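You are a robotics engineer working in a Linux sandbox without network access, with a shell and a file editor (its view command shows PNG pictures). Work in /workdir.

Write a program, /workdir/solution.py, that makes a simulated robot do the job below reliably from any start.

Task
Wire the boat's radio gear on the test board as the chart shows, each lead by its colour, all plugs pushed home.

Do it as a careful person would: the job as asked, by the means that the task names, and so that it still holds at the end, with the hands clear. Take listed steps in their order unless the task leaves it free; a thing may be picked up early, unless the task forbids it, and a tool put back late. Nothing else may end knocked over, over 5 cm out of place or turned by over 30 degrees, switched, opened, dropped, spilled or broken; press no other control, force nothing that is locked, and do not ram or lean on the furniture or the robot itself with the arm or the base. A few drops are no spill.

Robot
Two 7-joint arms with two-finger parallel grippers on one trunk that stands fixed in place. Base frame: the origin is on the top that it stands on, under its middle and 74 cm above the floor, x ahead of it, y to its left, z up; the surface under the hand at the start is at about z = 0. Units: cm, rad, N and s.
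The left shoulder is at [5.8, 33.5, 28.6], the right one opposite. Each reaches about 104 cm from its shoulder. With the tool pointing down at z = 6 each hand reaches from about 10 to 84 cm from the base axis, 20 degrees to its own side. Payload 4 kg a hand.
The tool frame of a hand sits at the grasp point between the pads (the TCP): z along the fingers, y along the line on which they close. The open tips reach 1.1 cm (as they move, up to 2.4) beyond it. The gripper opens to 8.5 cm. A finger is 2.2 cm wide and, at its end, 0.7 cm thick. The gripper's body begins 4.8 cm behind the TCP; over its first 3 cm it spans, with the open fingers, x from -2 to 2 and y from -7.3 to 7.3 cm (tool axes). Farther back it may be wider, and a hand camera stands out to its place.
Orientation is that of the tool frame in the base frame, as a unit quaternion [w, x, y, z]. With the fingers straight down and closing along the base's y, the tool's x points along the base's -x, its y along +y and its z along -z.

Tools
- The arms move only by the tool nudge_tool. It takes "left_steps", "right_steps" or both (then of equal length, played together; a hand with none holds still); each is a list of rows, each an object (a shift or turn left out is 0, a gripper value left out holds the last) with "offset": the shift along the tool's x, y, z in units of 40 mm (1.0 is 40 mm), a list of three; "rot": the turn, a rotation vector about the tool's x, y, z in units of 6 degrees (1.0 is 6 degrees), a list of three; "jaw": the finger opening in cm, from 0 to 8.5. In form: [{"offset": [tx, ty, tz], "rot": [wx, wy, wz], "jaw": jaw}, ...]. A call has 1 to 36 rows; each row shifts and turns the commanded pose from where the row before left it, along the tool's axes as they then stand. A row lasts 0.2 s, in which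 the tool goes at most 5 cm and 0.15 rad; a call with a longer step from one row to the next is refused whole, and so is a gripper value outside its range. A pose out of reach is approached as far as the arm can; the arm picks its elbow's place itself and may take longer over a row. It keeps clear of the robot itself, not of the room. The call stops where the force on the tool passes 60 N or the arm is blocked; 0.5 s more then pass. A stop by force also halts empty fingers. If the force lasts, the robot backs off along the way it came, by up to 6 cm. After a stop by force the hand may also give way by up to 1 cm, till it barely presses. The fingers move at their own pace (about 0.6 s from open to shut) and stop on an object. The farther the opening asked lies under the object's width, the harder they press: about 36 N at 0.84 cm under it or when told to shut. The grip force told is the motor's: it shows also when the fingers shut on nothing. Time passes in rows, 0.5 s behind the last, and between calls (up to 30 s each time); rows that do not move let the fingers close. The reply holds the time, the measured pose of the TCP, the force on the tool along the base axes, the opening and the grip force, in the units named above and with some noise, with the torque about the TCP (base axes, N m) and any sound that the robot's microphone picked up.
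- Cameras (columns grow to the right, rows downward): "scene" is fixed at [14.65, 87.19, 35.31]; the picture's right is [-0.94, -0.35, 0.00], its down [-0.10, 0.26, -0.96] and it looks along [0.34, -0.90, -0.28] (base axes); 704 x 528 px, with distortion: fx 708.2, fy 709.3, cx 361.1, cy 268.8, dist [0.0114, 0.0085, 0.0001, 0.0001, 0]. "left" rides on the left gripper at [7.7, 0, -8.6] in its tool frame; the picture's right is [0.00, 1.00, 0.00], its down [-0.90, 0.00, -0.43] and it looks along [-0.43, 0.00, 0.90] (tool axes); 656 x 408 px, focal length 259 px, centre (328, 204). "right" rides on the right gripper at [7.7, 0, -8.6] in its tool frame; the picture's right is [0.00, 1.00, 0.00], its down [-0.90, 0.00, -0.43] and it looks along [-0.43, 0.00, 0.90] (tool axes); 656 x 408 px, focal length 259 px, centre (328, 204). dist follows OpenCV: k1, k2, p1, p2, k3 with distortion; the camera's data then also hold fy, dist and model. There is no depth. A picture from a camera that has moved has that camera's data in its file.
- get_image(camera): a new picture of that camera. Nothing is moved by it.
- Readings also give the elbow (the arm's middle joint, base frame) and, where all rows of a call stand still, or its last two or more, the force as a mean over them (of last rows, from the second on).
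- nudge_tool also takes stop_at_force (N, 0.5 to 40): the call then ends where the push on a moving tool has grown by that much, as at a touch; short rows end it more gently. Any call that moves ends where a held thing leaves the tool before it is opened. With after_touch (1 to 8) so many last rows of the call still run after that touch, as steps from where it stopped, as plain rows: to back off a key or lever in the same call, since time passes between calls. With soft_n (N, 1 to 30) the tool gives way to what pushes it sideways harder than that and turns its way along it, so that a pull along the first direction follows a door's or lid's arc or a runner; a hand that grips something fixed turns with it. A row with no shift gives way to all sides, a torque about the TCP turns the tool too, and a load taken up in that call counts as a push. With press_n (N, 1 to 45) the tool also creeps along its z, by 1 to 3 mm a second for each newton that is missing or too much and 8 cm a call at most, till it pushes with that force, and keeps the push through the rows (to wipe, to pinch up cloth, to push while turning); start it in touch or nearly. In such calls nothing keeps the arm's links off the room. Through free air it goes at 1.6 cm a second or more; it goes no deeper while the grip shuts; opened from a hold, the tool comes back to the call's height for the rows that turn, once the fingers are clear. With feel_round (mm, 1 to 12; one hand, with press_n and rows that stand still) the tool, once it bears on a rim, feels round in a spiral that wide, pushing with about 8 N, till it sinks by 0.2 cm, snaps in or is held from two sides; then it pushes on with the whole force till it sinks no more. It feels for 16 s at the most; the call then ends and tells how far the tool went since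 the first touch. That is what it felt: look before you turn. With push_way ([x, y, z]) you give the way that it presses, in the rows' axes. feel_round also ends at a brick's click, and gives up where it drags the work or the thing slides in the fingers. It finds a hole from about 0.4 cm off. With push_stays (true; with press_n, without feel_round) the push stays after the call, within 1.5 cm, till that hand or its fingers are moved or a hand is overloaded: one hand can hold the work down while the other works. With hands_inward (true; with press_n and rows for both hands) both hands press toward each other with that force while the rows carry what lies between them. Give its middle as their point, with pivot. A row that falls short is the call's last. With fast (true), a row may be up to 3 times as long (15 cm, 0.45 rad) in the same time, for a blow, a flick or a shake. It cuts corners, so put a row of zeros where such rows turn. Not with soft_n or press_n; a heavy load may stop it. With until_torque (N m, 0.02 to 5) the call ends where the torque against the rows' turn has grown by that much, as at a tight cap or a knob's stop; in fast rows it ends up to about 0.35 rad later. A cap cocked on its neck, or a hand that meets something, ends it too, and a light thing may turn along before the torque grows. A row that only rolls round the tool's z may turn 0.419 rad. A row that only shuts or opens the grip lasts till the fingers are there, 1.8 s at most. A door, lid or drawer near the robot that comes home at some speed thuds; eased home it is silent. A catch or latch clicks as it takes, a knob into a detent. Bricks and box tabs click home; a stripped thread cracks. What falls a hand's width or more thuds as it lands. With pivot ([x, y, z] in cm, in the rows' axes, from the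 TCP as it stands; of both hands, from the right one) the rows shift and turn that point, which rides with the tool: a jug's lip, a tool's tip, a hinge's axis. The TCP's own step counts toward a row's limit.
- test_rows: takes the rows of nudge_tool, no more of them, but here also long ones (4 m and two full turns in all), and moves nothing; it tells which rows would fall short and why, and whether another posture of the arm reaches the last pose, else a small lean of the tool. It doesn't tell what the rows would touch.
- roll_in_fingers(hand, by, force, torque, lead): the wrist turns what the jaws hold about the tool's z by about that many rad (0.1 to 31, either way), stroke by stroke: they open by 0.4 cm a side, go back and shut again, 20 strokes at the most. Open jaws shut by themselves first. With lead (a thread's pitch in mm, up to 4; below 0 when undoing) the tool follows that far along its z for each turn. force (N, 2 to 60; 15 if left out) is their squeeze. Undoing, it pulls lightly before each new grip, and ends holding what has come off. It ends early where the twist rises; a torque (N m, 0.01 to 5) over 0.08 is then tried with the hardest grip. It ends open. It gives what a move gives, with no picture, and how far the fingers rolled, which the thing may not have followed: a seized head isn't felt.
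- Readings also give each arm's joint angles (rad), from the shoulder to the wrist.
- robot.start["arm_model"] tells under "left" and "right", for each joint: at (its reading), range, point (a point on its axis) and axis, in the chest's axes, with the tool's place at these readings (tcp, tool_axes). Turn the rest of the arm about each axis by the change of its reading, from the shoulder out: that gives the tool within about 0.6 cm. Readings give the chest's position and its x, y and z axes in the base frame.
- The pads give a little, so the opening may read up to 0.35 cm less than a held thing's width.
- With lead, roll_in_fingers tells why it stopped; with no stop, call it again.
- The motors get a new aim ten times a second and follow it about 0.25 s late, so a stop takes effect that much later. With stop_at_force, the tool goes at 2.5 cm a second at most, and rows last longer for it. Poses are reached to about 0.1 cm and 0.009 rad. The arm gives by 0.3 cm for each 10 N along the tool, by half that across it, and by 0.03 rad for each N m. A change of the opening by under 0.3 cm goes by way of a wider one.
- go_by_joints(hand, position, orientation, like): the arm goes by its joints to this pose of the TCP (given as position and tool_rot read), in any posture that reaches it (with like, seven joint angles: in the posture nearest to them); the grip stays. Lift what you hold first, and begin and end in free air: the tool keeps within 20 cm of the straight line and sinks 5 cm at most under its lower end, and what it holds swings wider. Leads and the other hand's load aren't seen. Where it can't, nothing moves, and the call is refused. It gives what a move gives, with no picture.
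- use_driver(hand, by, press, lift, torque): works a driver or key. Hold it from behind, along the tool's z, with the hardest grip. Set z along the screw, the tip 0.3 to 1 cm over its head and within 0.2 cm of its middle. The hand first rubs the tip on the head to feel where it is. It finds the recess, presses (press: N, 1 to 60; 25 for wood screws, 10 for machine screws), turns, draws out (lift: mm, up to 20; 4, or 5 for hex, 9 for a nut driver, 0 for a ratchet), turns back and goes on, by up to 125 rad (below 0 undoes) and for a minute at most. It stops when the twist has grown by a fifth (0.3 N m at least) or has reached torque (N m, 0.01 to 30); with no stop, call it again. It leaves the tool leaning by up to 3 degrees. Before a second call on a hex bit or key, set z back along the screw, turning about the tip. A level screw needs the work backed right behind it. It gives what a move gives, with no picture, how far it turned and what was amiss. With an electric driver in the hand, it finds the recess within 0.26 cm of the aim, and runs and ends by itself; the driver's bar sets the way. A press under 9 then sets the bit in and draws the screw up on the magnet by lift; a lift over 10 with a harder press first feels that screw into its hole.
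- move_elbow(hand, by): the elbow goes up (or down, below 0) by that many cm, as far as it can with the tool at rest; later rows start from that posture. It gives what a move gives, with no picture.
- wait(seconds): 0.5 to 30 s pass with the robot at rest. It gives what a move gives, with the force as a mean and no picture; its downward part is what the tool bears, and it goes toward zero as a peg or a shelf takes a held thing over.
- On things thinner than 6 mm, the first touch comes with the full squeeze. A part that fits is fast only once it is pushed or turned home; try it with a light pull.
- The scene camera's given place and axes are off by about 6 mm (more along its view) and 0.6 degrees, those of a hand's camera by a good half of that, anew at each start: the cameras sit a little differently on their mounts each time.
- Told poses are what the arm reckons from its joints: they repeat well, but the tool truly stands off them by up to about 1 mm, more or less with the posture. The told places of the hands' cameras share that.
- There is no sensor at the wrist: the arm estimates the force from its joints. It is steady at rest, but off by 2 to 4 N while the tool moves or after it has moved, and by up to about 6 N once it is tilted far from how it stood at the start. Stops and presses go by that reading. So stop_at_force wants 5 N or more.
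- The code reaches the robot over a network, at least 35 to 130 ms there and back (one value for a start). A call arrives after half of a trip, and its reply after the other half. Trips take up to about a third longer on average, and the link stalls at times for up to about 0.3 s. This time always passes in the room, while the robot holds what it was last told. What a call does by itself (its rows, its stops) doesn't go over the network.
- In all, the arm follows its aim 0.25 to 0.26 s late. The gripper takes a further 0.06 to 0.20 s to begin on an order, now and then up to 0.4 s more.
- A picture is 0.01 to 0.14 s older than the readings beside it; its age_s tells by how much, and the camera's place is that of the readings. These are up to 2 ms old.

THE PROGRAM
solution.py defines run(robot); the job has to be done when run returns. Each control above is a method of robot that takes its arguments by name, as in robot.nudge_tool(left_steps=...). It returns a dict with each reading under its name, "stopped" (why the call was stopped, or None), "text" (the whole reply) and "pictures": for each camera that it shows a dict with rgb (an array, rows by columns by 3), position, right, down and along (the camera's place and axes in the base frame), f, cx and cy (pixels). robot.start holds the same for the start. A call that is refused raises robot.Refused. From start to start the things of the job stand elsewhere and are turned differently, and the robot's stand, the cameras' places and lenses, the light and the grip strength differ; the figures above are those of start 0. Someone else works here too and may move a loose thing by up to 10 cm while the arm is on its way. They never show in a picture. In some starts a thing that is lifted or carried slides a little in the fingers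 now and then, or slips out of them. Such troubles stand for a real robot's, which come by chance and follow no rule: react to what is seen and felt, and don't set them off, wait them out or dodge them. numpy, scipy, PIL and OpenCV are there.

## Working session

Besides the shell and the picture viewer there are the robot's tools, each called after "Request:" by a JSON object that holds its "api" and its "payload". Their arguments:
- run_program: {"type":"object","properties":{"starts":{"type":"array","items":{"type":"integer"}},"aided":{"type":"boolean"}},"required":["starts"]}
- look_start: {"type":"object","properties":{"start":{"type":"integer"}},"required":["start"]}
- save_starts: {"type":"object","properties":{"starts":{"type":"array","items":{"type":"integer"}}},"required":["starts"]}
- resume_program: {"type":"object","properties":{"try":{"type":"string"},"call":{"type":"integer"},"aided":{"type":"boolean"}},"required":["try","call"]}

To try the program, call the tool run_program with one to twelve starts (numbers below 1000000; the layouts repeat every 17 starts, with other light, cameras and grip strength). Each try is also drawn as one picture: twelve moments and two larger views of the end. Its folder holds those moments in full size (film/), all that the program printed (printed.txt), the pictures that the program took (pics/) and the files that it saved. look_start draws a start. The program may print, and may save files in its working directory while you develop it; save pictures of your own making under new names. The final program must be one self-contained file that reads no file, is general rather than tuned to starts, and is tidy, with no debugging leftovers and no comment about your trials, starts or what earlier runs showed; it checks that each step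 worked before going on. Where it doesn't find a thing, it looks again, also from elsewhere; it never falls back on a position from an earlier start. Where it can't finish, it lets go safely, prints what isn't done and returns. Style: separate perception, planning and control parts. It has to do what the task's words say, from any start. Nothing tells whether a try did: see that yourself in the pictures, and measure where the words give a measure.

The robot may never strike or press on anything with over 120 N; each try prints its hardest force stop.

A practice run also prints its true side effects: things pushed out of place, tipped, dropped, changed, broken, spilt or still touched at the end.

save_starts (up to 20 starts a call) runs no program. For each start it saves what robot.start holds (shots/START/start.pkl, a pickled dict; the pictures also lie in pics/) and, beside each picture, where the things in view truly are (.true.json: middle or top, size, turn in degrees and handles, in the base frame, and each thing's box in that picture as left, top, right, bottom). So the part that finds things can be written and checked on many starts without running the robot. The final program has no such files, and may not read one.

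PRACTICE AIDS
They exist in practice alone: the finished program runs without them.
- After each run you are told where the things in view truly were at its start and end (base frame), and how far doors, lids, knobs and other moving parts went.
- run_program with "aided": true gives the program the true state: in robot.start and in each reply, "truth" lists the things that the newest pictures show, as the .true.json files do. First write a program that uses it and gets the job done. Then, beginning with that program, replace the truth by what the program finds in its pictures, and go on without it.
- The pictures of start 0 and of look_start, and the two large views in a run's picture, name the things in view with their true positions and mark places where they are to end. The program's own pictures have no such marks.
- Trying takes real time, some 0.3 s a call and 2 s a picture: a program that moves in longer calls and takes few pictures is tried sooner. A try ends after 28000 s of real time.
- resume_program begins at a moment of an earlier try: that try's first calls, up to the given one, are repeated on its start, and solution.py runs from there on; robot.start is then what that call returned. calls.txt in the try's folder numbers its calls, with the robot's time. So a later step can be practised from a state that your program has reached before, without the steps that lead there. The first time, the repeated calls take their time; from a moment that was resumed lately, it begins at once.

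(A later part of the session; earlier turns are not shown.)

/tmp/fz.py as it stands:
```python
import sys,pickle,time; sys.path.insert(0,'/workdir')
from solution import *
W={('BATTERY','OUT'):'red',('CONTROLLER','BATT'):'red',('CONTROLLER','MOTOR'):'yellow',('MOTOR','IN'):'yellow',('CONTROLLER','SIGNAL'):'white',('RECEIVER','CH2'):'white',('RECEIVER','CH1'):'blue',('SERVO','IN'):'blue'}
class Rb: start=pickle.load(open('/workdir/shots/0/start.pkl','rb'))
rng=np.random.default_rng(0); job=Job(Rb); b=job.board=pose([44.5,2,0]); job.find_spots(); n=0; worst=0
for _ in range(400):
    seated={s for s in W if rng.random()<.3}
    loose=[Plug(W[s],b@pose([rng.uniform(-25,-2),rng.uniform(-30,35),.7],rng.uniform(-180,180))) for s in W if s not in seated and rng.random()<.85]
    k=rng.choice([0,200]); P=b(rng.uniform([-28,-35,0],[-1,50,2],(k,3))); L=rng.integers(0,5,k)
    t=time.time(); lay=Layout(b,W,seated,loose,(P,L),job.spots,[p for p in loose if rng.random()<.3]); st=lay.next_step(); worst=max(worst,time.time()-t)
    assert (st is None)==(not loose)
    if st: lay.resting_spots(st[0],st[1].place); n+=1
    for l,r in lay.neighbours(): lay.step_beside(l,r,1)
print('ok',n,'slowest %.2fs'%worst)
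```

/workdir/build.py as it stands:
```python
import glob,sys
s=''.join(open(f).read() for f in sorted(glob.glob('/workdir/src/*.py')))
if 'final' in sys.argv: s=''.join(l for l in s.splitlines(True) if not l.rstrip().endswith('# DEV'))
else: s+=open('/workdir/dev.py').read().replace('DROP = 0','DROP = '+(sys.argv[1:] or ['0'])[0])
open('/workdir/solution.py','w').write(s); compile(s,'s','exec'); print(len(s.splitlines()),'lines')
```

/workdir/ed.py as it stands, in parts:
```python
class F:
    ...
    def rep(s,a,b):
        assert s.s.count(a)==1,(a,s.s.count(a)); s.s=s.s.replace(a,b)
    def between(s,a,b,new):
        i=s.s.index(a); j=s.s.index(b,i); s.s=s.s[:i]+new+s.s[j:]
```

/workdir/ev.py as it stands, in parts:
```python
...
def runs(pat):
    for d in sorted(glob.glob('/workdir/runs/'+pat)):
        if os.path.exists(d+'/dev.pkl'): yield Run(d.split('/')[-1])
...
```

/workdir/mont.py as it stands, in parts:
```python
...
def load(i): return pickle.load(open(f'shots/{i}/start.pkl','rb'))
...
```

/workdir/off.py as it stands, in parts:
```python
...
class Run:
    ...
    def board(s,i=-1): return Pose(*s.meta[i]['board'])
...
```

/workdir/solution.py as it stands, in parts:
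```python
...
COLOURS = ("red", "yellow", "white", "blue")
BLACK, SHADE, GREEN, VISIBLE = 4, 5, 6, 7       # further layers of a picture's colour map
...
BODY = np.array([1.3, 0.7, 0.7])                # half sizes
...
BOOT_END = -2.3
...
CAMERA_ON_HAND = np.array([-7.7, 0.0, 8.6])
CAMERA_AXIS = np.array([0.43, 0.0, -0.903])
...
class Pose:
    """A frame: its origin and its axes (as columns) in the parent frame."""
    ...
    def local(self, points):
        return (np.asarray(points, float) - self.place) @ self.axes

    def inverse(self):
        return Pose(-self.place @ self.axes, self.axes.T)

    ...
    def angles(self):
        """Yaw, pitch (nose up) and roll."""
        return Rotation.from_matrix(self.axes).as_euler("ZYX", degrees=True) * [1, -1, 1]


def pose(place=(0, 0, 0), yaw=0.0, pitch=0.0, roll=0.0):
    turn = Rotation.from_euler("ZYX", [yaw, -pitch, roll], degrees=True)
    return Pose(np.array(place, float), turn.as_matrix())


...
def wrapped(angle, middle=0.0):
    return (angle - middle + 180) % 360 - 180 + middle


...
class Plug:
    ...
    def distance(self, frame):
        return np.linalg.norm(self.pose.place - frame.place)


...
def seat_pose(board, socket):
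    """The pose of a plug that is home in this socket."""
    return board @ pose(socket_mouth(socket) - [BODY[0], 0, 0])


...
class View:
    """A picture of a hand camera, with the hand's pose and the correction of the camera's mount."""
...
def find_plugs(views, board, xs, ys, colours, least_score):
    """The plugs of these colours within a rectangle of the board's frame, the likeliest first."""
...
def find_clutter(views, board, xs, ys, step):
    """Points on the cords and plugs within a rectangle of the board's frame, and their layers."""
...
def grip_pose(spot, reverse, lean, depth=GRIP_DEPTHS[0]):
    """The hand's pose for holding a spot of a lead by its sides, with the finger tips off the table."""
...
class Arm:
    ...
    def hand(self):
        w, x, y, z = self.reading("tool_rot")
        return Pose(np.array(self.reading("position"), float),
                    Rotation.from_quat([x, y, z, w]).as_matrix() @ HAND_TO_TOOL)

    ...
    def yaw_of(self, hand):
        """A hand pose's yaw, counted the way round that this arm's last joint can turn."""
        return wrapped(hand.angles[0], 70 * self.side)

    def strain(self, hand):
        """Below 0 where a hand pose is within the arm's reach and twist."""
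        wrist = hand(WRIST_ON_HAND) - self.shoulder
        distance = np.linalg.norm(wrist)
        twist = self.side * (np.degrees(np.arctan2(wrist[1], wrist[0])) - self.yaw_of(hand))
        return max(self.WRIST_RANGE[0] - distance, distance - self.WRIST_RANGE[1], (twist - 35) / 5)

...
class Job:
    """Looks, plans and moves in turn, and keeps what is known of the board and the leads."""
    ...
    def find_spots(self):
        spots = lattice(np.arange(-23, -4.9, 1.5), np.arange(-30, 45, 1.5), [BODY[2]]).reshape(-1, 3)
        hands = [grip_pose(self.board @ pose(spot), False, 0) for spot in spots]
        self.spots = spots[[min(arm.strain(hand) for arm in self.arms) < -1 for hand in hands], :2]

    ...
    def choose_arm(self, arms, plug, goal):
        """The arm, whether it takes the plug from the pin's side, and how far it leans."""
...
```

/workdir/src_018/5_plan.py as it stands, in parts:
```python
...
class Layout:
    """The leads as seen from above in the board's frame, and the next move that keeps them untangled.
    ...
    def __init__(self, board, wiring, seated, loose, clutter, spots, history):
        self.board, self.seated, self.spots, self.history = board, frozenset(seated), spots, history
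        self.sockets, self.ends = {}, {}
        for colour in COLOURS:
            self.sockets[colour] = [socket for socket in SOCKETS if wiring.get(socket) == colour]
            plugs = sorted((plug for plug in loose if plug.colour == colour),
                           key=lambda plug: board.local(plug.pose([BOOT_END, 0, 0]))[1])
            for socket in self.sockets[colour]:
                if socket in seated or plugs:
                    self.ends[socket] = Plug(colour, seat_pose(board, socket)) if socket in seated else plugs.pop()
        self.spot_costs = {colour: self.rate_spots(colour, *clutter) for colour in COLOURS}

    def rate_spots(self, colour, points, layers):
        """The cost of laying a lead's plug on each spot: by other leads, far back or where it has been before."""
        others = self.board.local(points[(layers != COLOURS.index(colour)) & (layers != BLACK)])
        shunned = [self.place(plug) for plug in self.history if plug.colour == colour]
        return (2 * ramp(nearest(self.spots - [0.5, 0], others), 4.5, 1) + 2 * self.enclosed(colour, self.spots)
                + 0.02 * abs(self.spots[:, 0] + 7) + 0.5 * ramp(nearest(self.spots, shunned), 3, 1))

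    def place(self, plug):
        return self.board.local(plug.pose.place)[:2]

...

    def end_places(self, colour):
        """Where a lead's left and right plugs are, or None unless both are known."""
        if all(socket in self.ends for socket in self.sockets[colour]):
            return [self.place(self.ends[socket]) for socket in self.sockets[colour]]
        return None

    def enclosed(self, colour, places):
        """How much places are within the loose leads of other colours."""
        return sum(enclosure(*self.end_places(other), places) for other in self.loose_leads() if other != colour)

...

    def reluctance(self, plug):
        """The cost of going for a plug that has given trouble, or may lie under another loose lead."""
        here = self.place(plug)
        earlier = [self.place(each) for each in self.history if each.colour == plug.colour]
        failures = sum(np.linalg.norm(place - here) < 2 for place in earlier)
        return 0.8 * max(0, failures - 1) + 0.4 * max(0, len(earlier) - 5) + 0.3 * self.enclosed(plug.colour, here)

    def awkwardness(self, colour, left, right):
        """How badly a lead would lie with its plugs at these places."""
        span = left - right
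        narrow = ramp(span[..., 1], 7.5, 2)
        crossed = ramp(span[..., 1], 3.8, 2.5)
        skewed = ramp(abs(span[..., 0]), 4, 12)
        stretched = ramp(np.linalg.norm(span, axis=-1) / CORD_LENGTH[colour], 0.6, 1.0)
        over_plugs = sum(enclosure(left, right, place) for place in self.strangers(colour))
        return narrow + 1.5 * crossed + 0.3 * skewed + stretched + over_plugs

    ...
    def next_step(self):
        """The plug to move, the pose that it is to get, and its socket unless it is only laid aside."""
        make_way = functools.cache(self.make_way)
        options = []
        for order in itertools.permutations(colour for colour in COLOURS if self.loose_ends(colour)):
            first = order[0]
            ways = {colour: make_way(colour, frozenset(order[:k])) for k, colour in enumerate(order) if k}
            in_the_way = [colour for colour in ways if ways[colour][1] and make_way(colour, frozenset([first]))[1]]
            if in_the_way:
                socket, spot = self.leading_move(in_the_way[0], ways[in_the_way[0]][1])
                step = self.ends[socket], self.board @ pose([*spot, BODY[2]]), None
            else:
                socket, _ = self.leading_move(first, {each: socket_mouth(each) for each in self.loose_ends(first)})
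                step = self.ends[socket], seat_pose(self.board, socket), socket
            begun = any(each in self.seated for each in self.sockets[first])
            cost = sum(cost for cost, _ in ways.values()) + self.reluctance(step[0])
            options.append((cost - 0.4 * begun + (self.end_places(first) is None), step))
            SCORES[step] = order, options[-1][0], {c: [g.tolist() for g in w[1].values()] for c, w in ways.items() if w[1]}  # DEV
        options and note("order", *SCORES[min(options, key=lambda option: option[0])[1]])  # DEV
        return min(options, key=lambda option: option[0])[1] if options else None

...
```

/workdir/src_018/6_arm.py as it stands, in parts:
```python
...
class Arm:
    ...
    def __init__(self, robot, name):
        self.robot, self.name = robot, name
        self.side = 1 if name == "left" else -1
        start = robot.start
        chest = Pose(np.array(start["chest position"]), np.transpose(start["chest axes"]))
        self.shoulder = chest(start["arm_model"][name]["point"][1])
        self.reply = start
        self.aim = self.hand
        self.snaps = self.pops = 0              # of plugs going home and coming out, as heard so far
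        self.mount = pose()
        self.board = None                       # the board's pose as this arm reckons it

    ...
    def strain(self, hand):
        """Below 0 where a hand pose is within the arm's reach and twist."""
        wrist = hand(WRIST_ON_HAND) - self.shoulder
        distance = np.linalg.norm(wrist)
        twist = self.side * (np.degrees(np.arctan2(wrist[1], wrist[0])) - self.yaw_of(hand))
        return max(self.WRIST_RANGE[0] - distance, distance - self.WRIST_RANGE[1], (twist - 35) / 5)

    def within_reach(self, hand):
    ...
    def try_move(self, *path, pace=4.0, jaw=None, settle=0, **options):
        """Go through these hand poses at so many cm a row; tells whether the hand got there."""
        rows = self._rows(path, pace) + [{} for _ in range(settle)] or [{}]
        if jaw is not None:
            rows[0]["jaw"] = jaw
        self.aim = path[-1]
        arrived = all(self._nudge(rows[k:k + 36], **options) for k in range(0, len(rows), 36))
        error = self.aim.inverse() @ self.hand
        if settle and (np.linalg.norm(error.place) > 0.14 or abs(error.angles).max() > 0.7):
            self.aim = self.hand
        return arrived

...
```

View /workdir/v/a.png

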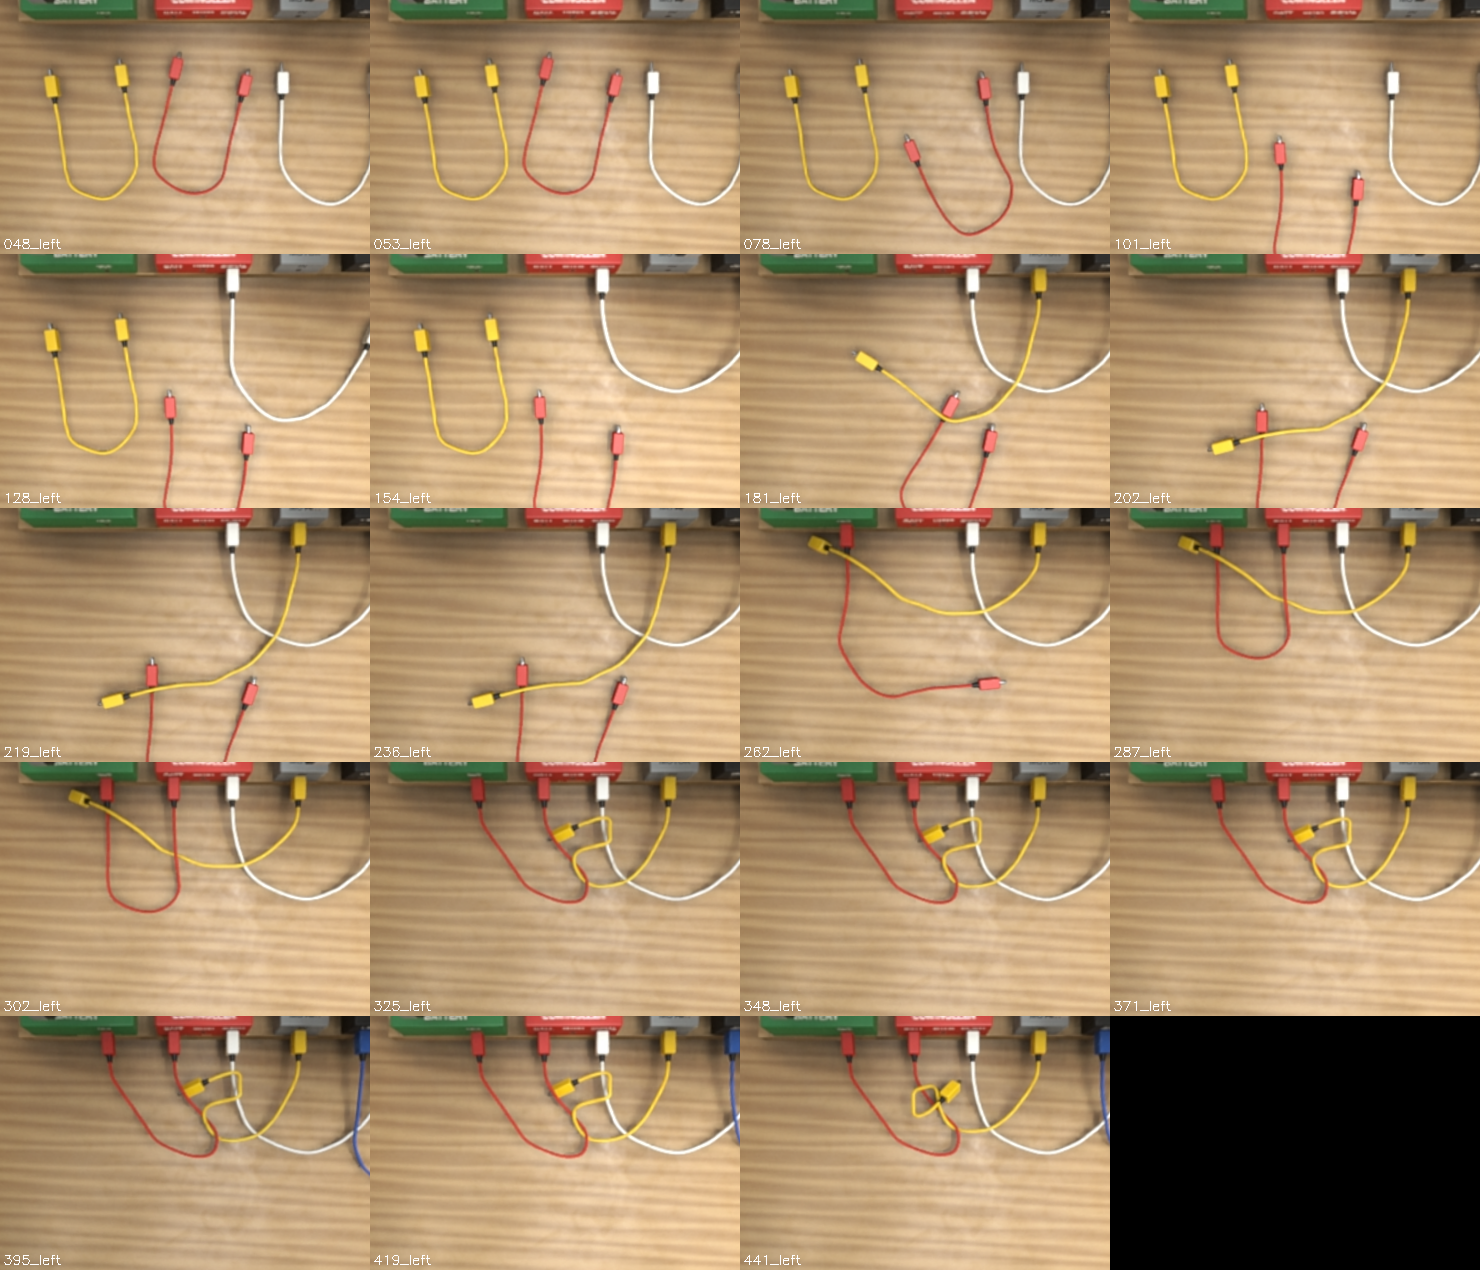

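```bash
cd /workdir && ls runs/019_start409/pics | grep json | awk -F_ '$1>=200 && $1<=240' | tr '\n' ' '; echo; sed -n 183,200p runs/019_start409/calls.txt | tr '\n' ';'; cat > /tmp/q.py <<'EOF'
import sys,glob,json,pickle; sys.path.insert(0,'/workdir')
from solution import *
from PIL import Image
np.set_printoptions(precision=1,suppress=True)
def view(f):
    j=json.load(open(f)); j['rgb']=np.array(Image.open(f[:-4]+'png').convert('RGB'))
    v=View(j,pose(),pose()); R=np.column_stack([[0,1,0],[.903,0,.43],CAMERA_AXIS]); v.hand=v.told@Pose(CAMERA_ON_HAND,R).inverse(); return v
class Rb: start=pickle.load(open('/workdir/shots/1/start.pkl','rb'))
job=Job(Rb); b=job.board=pose([44.5,2,0])
fs=[f for f in sorted(glob.glob('/workdir/runs/019_start409/pics/*.json')) if 202<=int(f.split('/')[-1][:3])<219]
V=[view(f) for f in fs]
for f,v in zip(fs,V): print(f[-14:],v.hand.place,v.hand.angles)
for vs in (V[:2],V[2:4]):
  for p in find_plugs(vs,b,(-27,-17),(18,28),['yellow'],1.3):
    a,r,l=job.choose_arm(job.arms,p,seat_pose(b,('CONTROLLER','MOTOR'))); h=grip_pose(p.pose,r,l); print(p.pose.place,p.pose.angles,a.name,r,l,a.strain(h),a.yaw_of(h))
print(Rb.start['arm_model']['right']['range'])
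EOF
python3 /tmp/q.py; python3 - <<'EOF'
import glob,re,numpy as np
R=[]
for f in glob.glob('/workdir/runs/01[3-8]*/moves.txt'):
    for l in open(f):
        m=re.match(r'\d+ \S+ nudge (\w) <(.*?)\|(.*?)> .* J \[(.*?)\](.*)',l)
        if m:
            s=1 if m[1]=='l' else -1; p=np.array(m[2].split(),float); a=np.array(m[3].split(),float); J=np.array(m[4].split(),float)
            yaw=(a[0]-70*s+180)%360-180+70*s; tw=s*(np.degrees(np.arctan2(p[1]-33.5*s,p[0]-5.8))-yaw)
            R.append([s,*p,yaw,a[1],tw,J[6],J[4],'reach' in m[5]])
R=np.array(R); np.set_printoptions(precision=2,suppress=True,linewidth=150)
print('side x y z yaw pitch twist j7 j5 short'); print(R[R[:,-1]>0][:14]); K=R[abs(R[:,3]-8)<.3]; print(K[np.argsort(-K[:,6])][:8]); print(K[np.argsort(K[:,6])][:5])
EOF
```

```text
202_left.json 203_right.json 206_right.json 208_right.json 211_right.json 219_left.json 220_right.json 224_right.json 226_right.json 228_right.json 236_left.json 237_right.json 240_right.json 
183 327.9 s nudge_tool;184 331.3 s nudge_tool;185 331.4 s get_image;186 331.5 s get_image;187 335.5 s nudge_tool;188 338.5 s nudge_tool;189 338.6 s get_image;190 340.4 s nudge_tool;191 340.5 s get_image;192 345.3 s nudge_tool;193 345.4 s get_image;194 347.1 s nudge_tool;195 348.1 s nudge_tool;196 349.4 s nudge_tool;197 355.0 s go_by_joints;198 357.0 s nudge_tool;199 360.3 s nudge_tool;200 360.4 s get_image;/202_left.json [37.2 16.1 30. ] [  0.1 -15.2   0.1]
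203_right.json [37.3 -7.9 29.9] [  0.2 -14.9   0.1]
206_right.json [34.9 26.4  9.1] [  0.1 -10.1   0.1]
208_right.json [22.7 23.1  9.2] [  0.2 -10.1   0.1]
211_right.json [22.7 25.   7.9] [104.8  -7.8   0.1]
[22.9 24.6  1.2] [109.5 -36.9   5.4] right False 12 -0.628446275104426 109.52771441243135
[23.1 25.   0.7] [107.1  -7.8   6.5] right False 0 -0.8028495508043904 107.0943931971023
[[-3.05433, 3.05433], [-2.19911, 2.19911], [-3.05433, 3.05433], [0.03491, 2.53073], [-3.05433, 3.05433], [-2.04204, 2.04204], [-3.05433, 3.05433]]
side x y z yaw pitch twist j7 j5 short
[[  1.    31.84  30.74   2.84   6.     4.1  -12.05   1.81   1.12   1.  ]]
[[ -1.    23.28  24.43   7.86 104.8    2.8   31.59   3.06   1.09   0.  ]
 [ -1.    22.8   25.23   7.98 104.5   -7.7   30.64   3.06   1.69   0.  ]
 [ -1.    22.8   25.24   8.   104.5   -7.7   30.64   3.06   1.68   0.  ]
 [ -1.    28.72  20.78   8.04  97.     6.    29.89   3.06   0.93   0.  ]
 [ -1.    28.73  20.72   8.08  96.9   -0.1   29.82   3.06   0.98   0.  ]
 [ -1.    23.39  24.39   7.95 101.1   -9.4   28.     3.06   1.25   0.  ]
 [ -1.    24.33  22.35   8.02  99.2   11.    27.55   3.06   0.83   0.  ]
 [ -1.    24.83  23.1    8.01  96.4    6.8   24.98   3.06   0.79   0.  ]]
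[[   1.     37.48   17.61    7.96  185.1     5.5  -211.74   -0.43   -0.08    0.  ]
 [   1.     37.1    17.42    8.07  184.2     4.   -211.39   -0.24   -0.26    0.  ]
 [   1.     37.21   17.56    7.96  184.1     4.2  -211.01   -0.44   -0.07    0.  ]
 [  -1.     37.1    18.15    8.06 -151.     -0.3  -209.78   -0.36   -0.24    0.  ]
 [  -1.     36.81   18.04    8.06 -150.5    -0.4  -209.47   -0.36   -0.23    0.  ]]
```

```bash
cd /workdir && cp solution.py src_018/final_019.txt && cat > /tmp/e.py <<'EOF'
import sys; sys.path.insert(0,'/workdir')
from ed import F
with F('src/6_arm.py') as f:
    f.rep('''        self.mount = pose()
''','''        self.missed = []                        # hand poses that the arm has fallen short of
        self.mount = pose()
''')
    f.rep('''        """Below 0 where a hand pose is within the arm's reach and twist."""
''','''        """Below 0 where a hand pose is within the arm's reach and twist, and like none that it has missed."""
''')
    f.rep('''        return max(self.WRIST_RANGE[0] - distance, distance - self.WRIST_RANGE[1], (twist - 35) / 5)
''','''        misses = [2 for missed in self.missed if np.linalg.norm((hand.place - missed.place) * [1, 1, 0.25]) < 2
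                  and abs(wrapped(hand.angles - missed.angles)).max() < 8]
        return max(self.WRIST_RANGE[0] - distance, distance - self.WRIST_RANGE[1], (twist - 30) / 5, *misses)
''')
    f.rep('''        error = self.aim.inverse() @ self.hand
''','''        if "out of reach" in self.reply["text"]:
            self.missed.append(path[-1])
        error = self.aim.inverse() @ self.hand
''')
with F('src/5_plan.py') as f:
    f.rep('''        self.sockets, self.ends = {}, {}
''','''        self.clutter, self.layers = clutter
        self.sockets, self.ends = {}, {}
''')
    f.rep("self.rate_spots(colour, *clutter)","self.rate_spots(colour)")
    f.rep("def rate_spots(self, colour, points, layers):","def rate_spots(self, colour):")
    f.rep("points[(layers != COLOURS.index(colour)) & (layers != BLACK)]","self.clutter[(self.layers != COLOURS.index(colour)) & (self.layers != BLACK)]")
    f.rep('''    def end_places(self, colour):
''','''    def half_wired(self, colour):
        return sum(socket in self.seated for socket in self.sockets[colour]) == 1

    def end_places(self, colour):
''')
    f.between('    def reluctance(self, plug):','    def awkwardness(','''    def snagged(self, plug):
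        """Whether the cord of a half-wired lead lies across a plug or just behind it."""
        layers = [k for k, colour in enumerate(COLOURS) if colour != plug.colour and self.half_wired(colour)]
        x, y, _ = plug.pose.local(self.clutter[np.isin(self.layers, layers)]).T
        return np.sum((x > BOOT_END - 4) & (x < BODY[0]) & (abs(y) < 1.2)) > 2

    def reluctance(self, plug):
        """The cost of going for a plug that has given trouble, or may lie under another lead."""
        here = self.place(plug)
        earlier = [self.place(each) for each in self.history if each.colour == plug.colour]
        failures = sum(np.linalg.norm(place - here) < 2 for place in earlier)
        trouble = 0.8 * max(0, failures - 1) + 0.4 * max(0, len(earlier) - 5)
        return trouble + 0.3 * self.enclosed(plug.colour, here) + 3 * self.snagged(plug)

''')
    f.rep('''            begun = any(each in self.seated for each in self.sockets[first])
''','')
    f.rep("0.4 * begun","0.4 * self.half_wired(first)")
EOF
python3 /tmp/e.py && python3 build.py && cat > replan.py <<'EOF'
"""replan each logged step and show where the choice differs: python3 replan.py PAT"""
from ev import *
W={('BATTERY','OUT'):'red',('CONTROLLER','BATT'):'red',('CONTROLLER','MOTOR'):'yellow',('MOTOR','IN'):'yellow',('CONTROLLER','SIGNAL'):'white',('RECEIVER','CH2'):'white',('RECEIVER','CH1'):'blue',('SERVO','IN'):'blue'}
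off.note=lambda *a:None
class Rb: start=load(0)
P=lambda m,i:pose([float(x) for x in m[i].split()],*[float(x) for x in m[i+1].split()])
for r in runs(sys.argv[1]):
    L=open(r.dir+'/log.txt').read().split('\n'); b=r.board(); b=pose(b.place*[1,1,0],b.angles[0]); job=Job(Rb); job.board=b; job.find_spots()
    for l in L:
        step=re.match(r"c\d+ v(\d+) t\d+ STEP (\w+) <(.*?)\|(.*?)> \('(\w+)', '(.*?)'\) (.*)",l)
        if not step: continue
        iv=int(step[1])
        plugs=[Plug(q[1],P(q,2)) for q in (re.match(r"c\d+ v%d t\d+ +survey (\w+) <(.*?)\|(.*?)>"%iv,x) for x in L) if q]
        seated={s for s in W if any(p.colour==W[s] and p.distance(seat_pose(b,s))<1.5 for p in plugs)}
        if len(seated)%2==0: continue
        loose=[p for p in plugs if all(p.distance(seat_pose(b,s))>1.5 for s in seated)]
        lay=Layout(b,W,seated,loose,find_clutter([r.view(iv-1),r.view(iv)],b,(-28,-1),(-35,50),.3),job.spots,[])
        p,g,s=lay.next_step(); a=job.choose_arm(job.arms,p,g); a='%s %s %s'%(a[0].name,*a[1:])
        sn=[(q.colour,*lay.place(q).round().tolist()) for q in loose if lay.snagged(q)]
        if sn or p.colour!=step[2] or a!=step[7]: print(r.dir.split('start')[-1],iv,'was',step[2],step[5],step[7],'| now',p.colour,s and s[0],a,sn)
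EOF
(python3 replan.py '017*' > /tmp/a.txt & python3 replan.py '018*' > /tmp/b.txt; wait); cat /tmp/a.txt /tmp/b.txt
```

```text
1534 lines
323 61 was yellow CONTROLLER right False 0 | now yellow CONTROLLER left False 0 [('red', -15.0, 15.0)]
325 47 was yellow CONTROLLER left False 0 | now yellow CONTROLLER left False 0 [('red', -6.0, 25.0)]
326 67 was yellow CONTROLLER left False 0 | now yellow CONTROLLER left False 0 [('red', -5.0, 26.0), ('red', -7.0, 15.0)]
328 40 was yellow CONTROLLER right False 0 | now yellow CONTROLLER left False -6 [('red', -12.0, 16.0)]
330 47 was white RECEIVER left False 0 | now white RECEIVER right False 0 []
333 55 was yellow CONTROLLER right False 0 | now yellow CONTROLLER right False 0 [('red', -15.0, 14.0)]
336 33 was red CONTROLLER right False 0 | now red CONTROLLER right False 0 [('white', -17.0, 13.0)]
337 61 was yellow CONTROLLER left False 0 | now yellow CONTROLLER left False 0 [('red', -9.0, 22.0), ('red', -14.0, 13.0)]
337 73 was red CONTROLLER left False 0 | now red CONTROLLER right False 0 []
338 33 was red CONTROLLER left False 0 | now red CONTROLLER left False 0 [('white', -14.0, 10.0)]
339 29 was red CONTROLLER right False 0 | now red CONTROLLER right False 0 [('yellow', -15.0, 12.0)]
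119024 35 was red CONTROLLER left False 0 | now red CONTROLLER right False 0 []
119024 47 was white RECEIVER left False 0 | now white RECEIVER right False 0 []
136166 33 was red CONTROLLER right False 0 | now red CONTROLLER right False 0 [('white', -17.0, 13.0)]
153027 55 was yellow CONTROLLER right False 0 | now yellow CONTROLLER right False 0 [('red', -19.0, 12.0), ('red', -14.0, 20.0)]
170119 49 was white RECEIVER left False 0 | now white RECEIVER right False 0 []
170119 61 was yellow CONTROLLER left False 0 | now yellow CONTROLLER left False 0 [('red', -16.0, 17.0)]
17018 45 was red PARK right False 0 | now yellow CONTROLLER left False 0 [('red', -17.0, 11.0)]
17018 50 was yellow CONTROLLER right False 0 | now yellow CONTROLLER right False 0 [('red', -18.0, 18.0)]
187065 78 was yellow CONTROLLER left False 0 | now yellow CONTROLLER left False 0 [('red', -7.0, 23.0), ('red', -9.0, 16.0)]
204122 53 was yellow CONTROLLER left False 0 | now yellow CONTROLLER left False 0 [('red', -5.0, 26.0), ('red', -7.0, 15.0)]
51127 45 was yellow CONTROLLER left False 0 | now yellow CONTROLLER left False 0 [('red', -15.0, 17.0)]
68026 46 was yellow CONTROLLER right False 0 | now yellow CONTROLLER right False 0 [('red', -19.0, 12.0), ('red', -15.0, 20.0)]
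```

```bash
cd /workdir && python3 build.py final && awk 'length>120' solution.py; grep -n "note(\|note_\|SCORES\|DEV\|truth\|open(\|pickle" solution.py; python3 /tmp/fz.py; wc solution.py; ls runs | tail -15
```

```text
1447 lines
ok 400 slowest 0.96s
 1447  8595 72635 solution.py
018_start51127
018_start68026
018_start85063
019_start400
019_start401
019_start402
019_start403
019_start404
019_start405
019_start406
019_start407
019_start408
019_start409
019_start410
019_start411
```

```bash
cd /workdir && diff src_018/final_019.txt solution.py
```

```text
655a656
>         self.clutter, self.layers = clutter
664c665
<         self.spot_costs = {colour: self.rate_spots(colour, *clutter) for colour in COLOURS}
---
>         self.spot_costs = {colour: self.rate_spots(colour) for colour in COLOURS}
666c667
<     def rate_spots(self, colour, points, layers):
---
>     def rate_spots(self, colour):
668c669
<         others = self.board.local(points[(layers != COLOURS.index(colour)) & (layers != BLACK)])
---
>         others = self.board.local(self.clutter[(self.layers != COLOURS.index(colour)) & (self.layers != BLACK)])
681a683,685
>     def half_wired(self, colour):
>         return sum(socket in self.seated for socket in self.sockets[colour]) == 1
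> 
699a704,709
>     def snagged(self, plug):
>         """Whether the cord of a half-wired lead lies across a plug or just behind it."""
>         layers = [k for k, colour in enumerate(COLOURS) if colour != plug.colour and self.half_wired(colour)]
>         x, y, _ = plug.pose.local(self.clutter[np.isin(self.layers, layers)]).T
>         return np.sum((x > BOOT_END - 4) & (x < BODY[0]) & (abs(y) < 1.2)) > 2
> 
701c711
<         """The cost of going for a plug that has given trouble, or may lie under another loose lead."""
---
>         """The cost of going for a plug that has given trouble, or may lie under another lead."""
705c715,716
<         return 0.8 * max(0, failures - 1) + 0.4 * max(0, len(earlier) - 5) + 0.3 * self.enclosed(plug.colour, here)
---
>         trouble = 0.8 * max(0, failures - 1) + 0.4 * max(0, len(earlier) - 5)
>         return trouble + 0.3 * self.enclosed(plug.colour, here) + 3 * self.snagged(plug)
780d790
<             begun = any(each in self.seated for each in self.sockets[first])
782c792
<             options.append((cost - 0.4 * begun + (self.end_places(first) is None), step))
---
>             options.append((cost - 0.4 * self.half_wired(first) + (self.end_places(first) is None), step))
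912a923
>         self.missed = []                        # hand poses that the arm has fallen short of
938c949
<         """Below 0 where a hand pose is within the arm's reach and twist."""
---
>         """Below 0 where a hand pose is within the arm's reach and twist, and like none that it has missed."""
942c953,955
<         return max(self.WRIST_RANGE[0] - distance, distance - self.WRIST_RANGE[1], (twist - 35) / 5)
---
>         misses = [2 for missed in self.missed if np.linalg.norm((hand.place - missed.place) * [1, 1, 0.25]) < 2
>                   and abs(wrapped(hand.angles - missed.angles)).max() < 8]
>         return max(self.WRIST_RANGE[0] - distance, distance - self.WRIST_RANGE[1], (twist - 30) / 5, *misses)
987a1001,1002
>         if "out of reach" in self.reply["text"]:
>             self.missed.append(path[-1])
```

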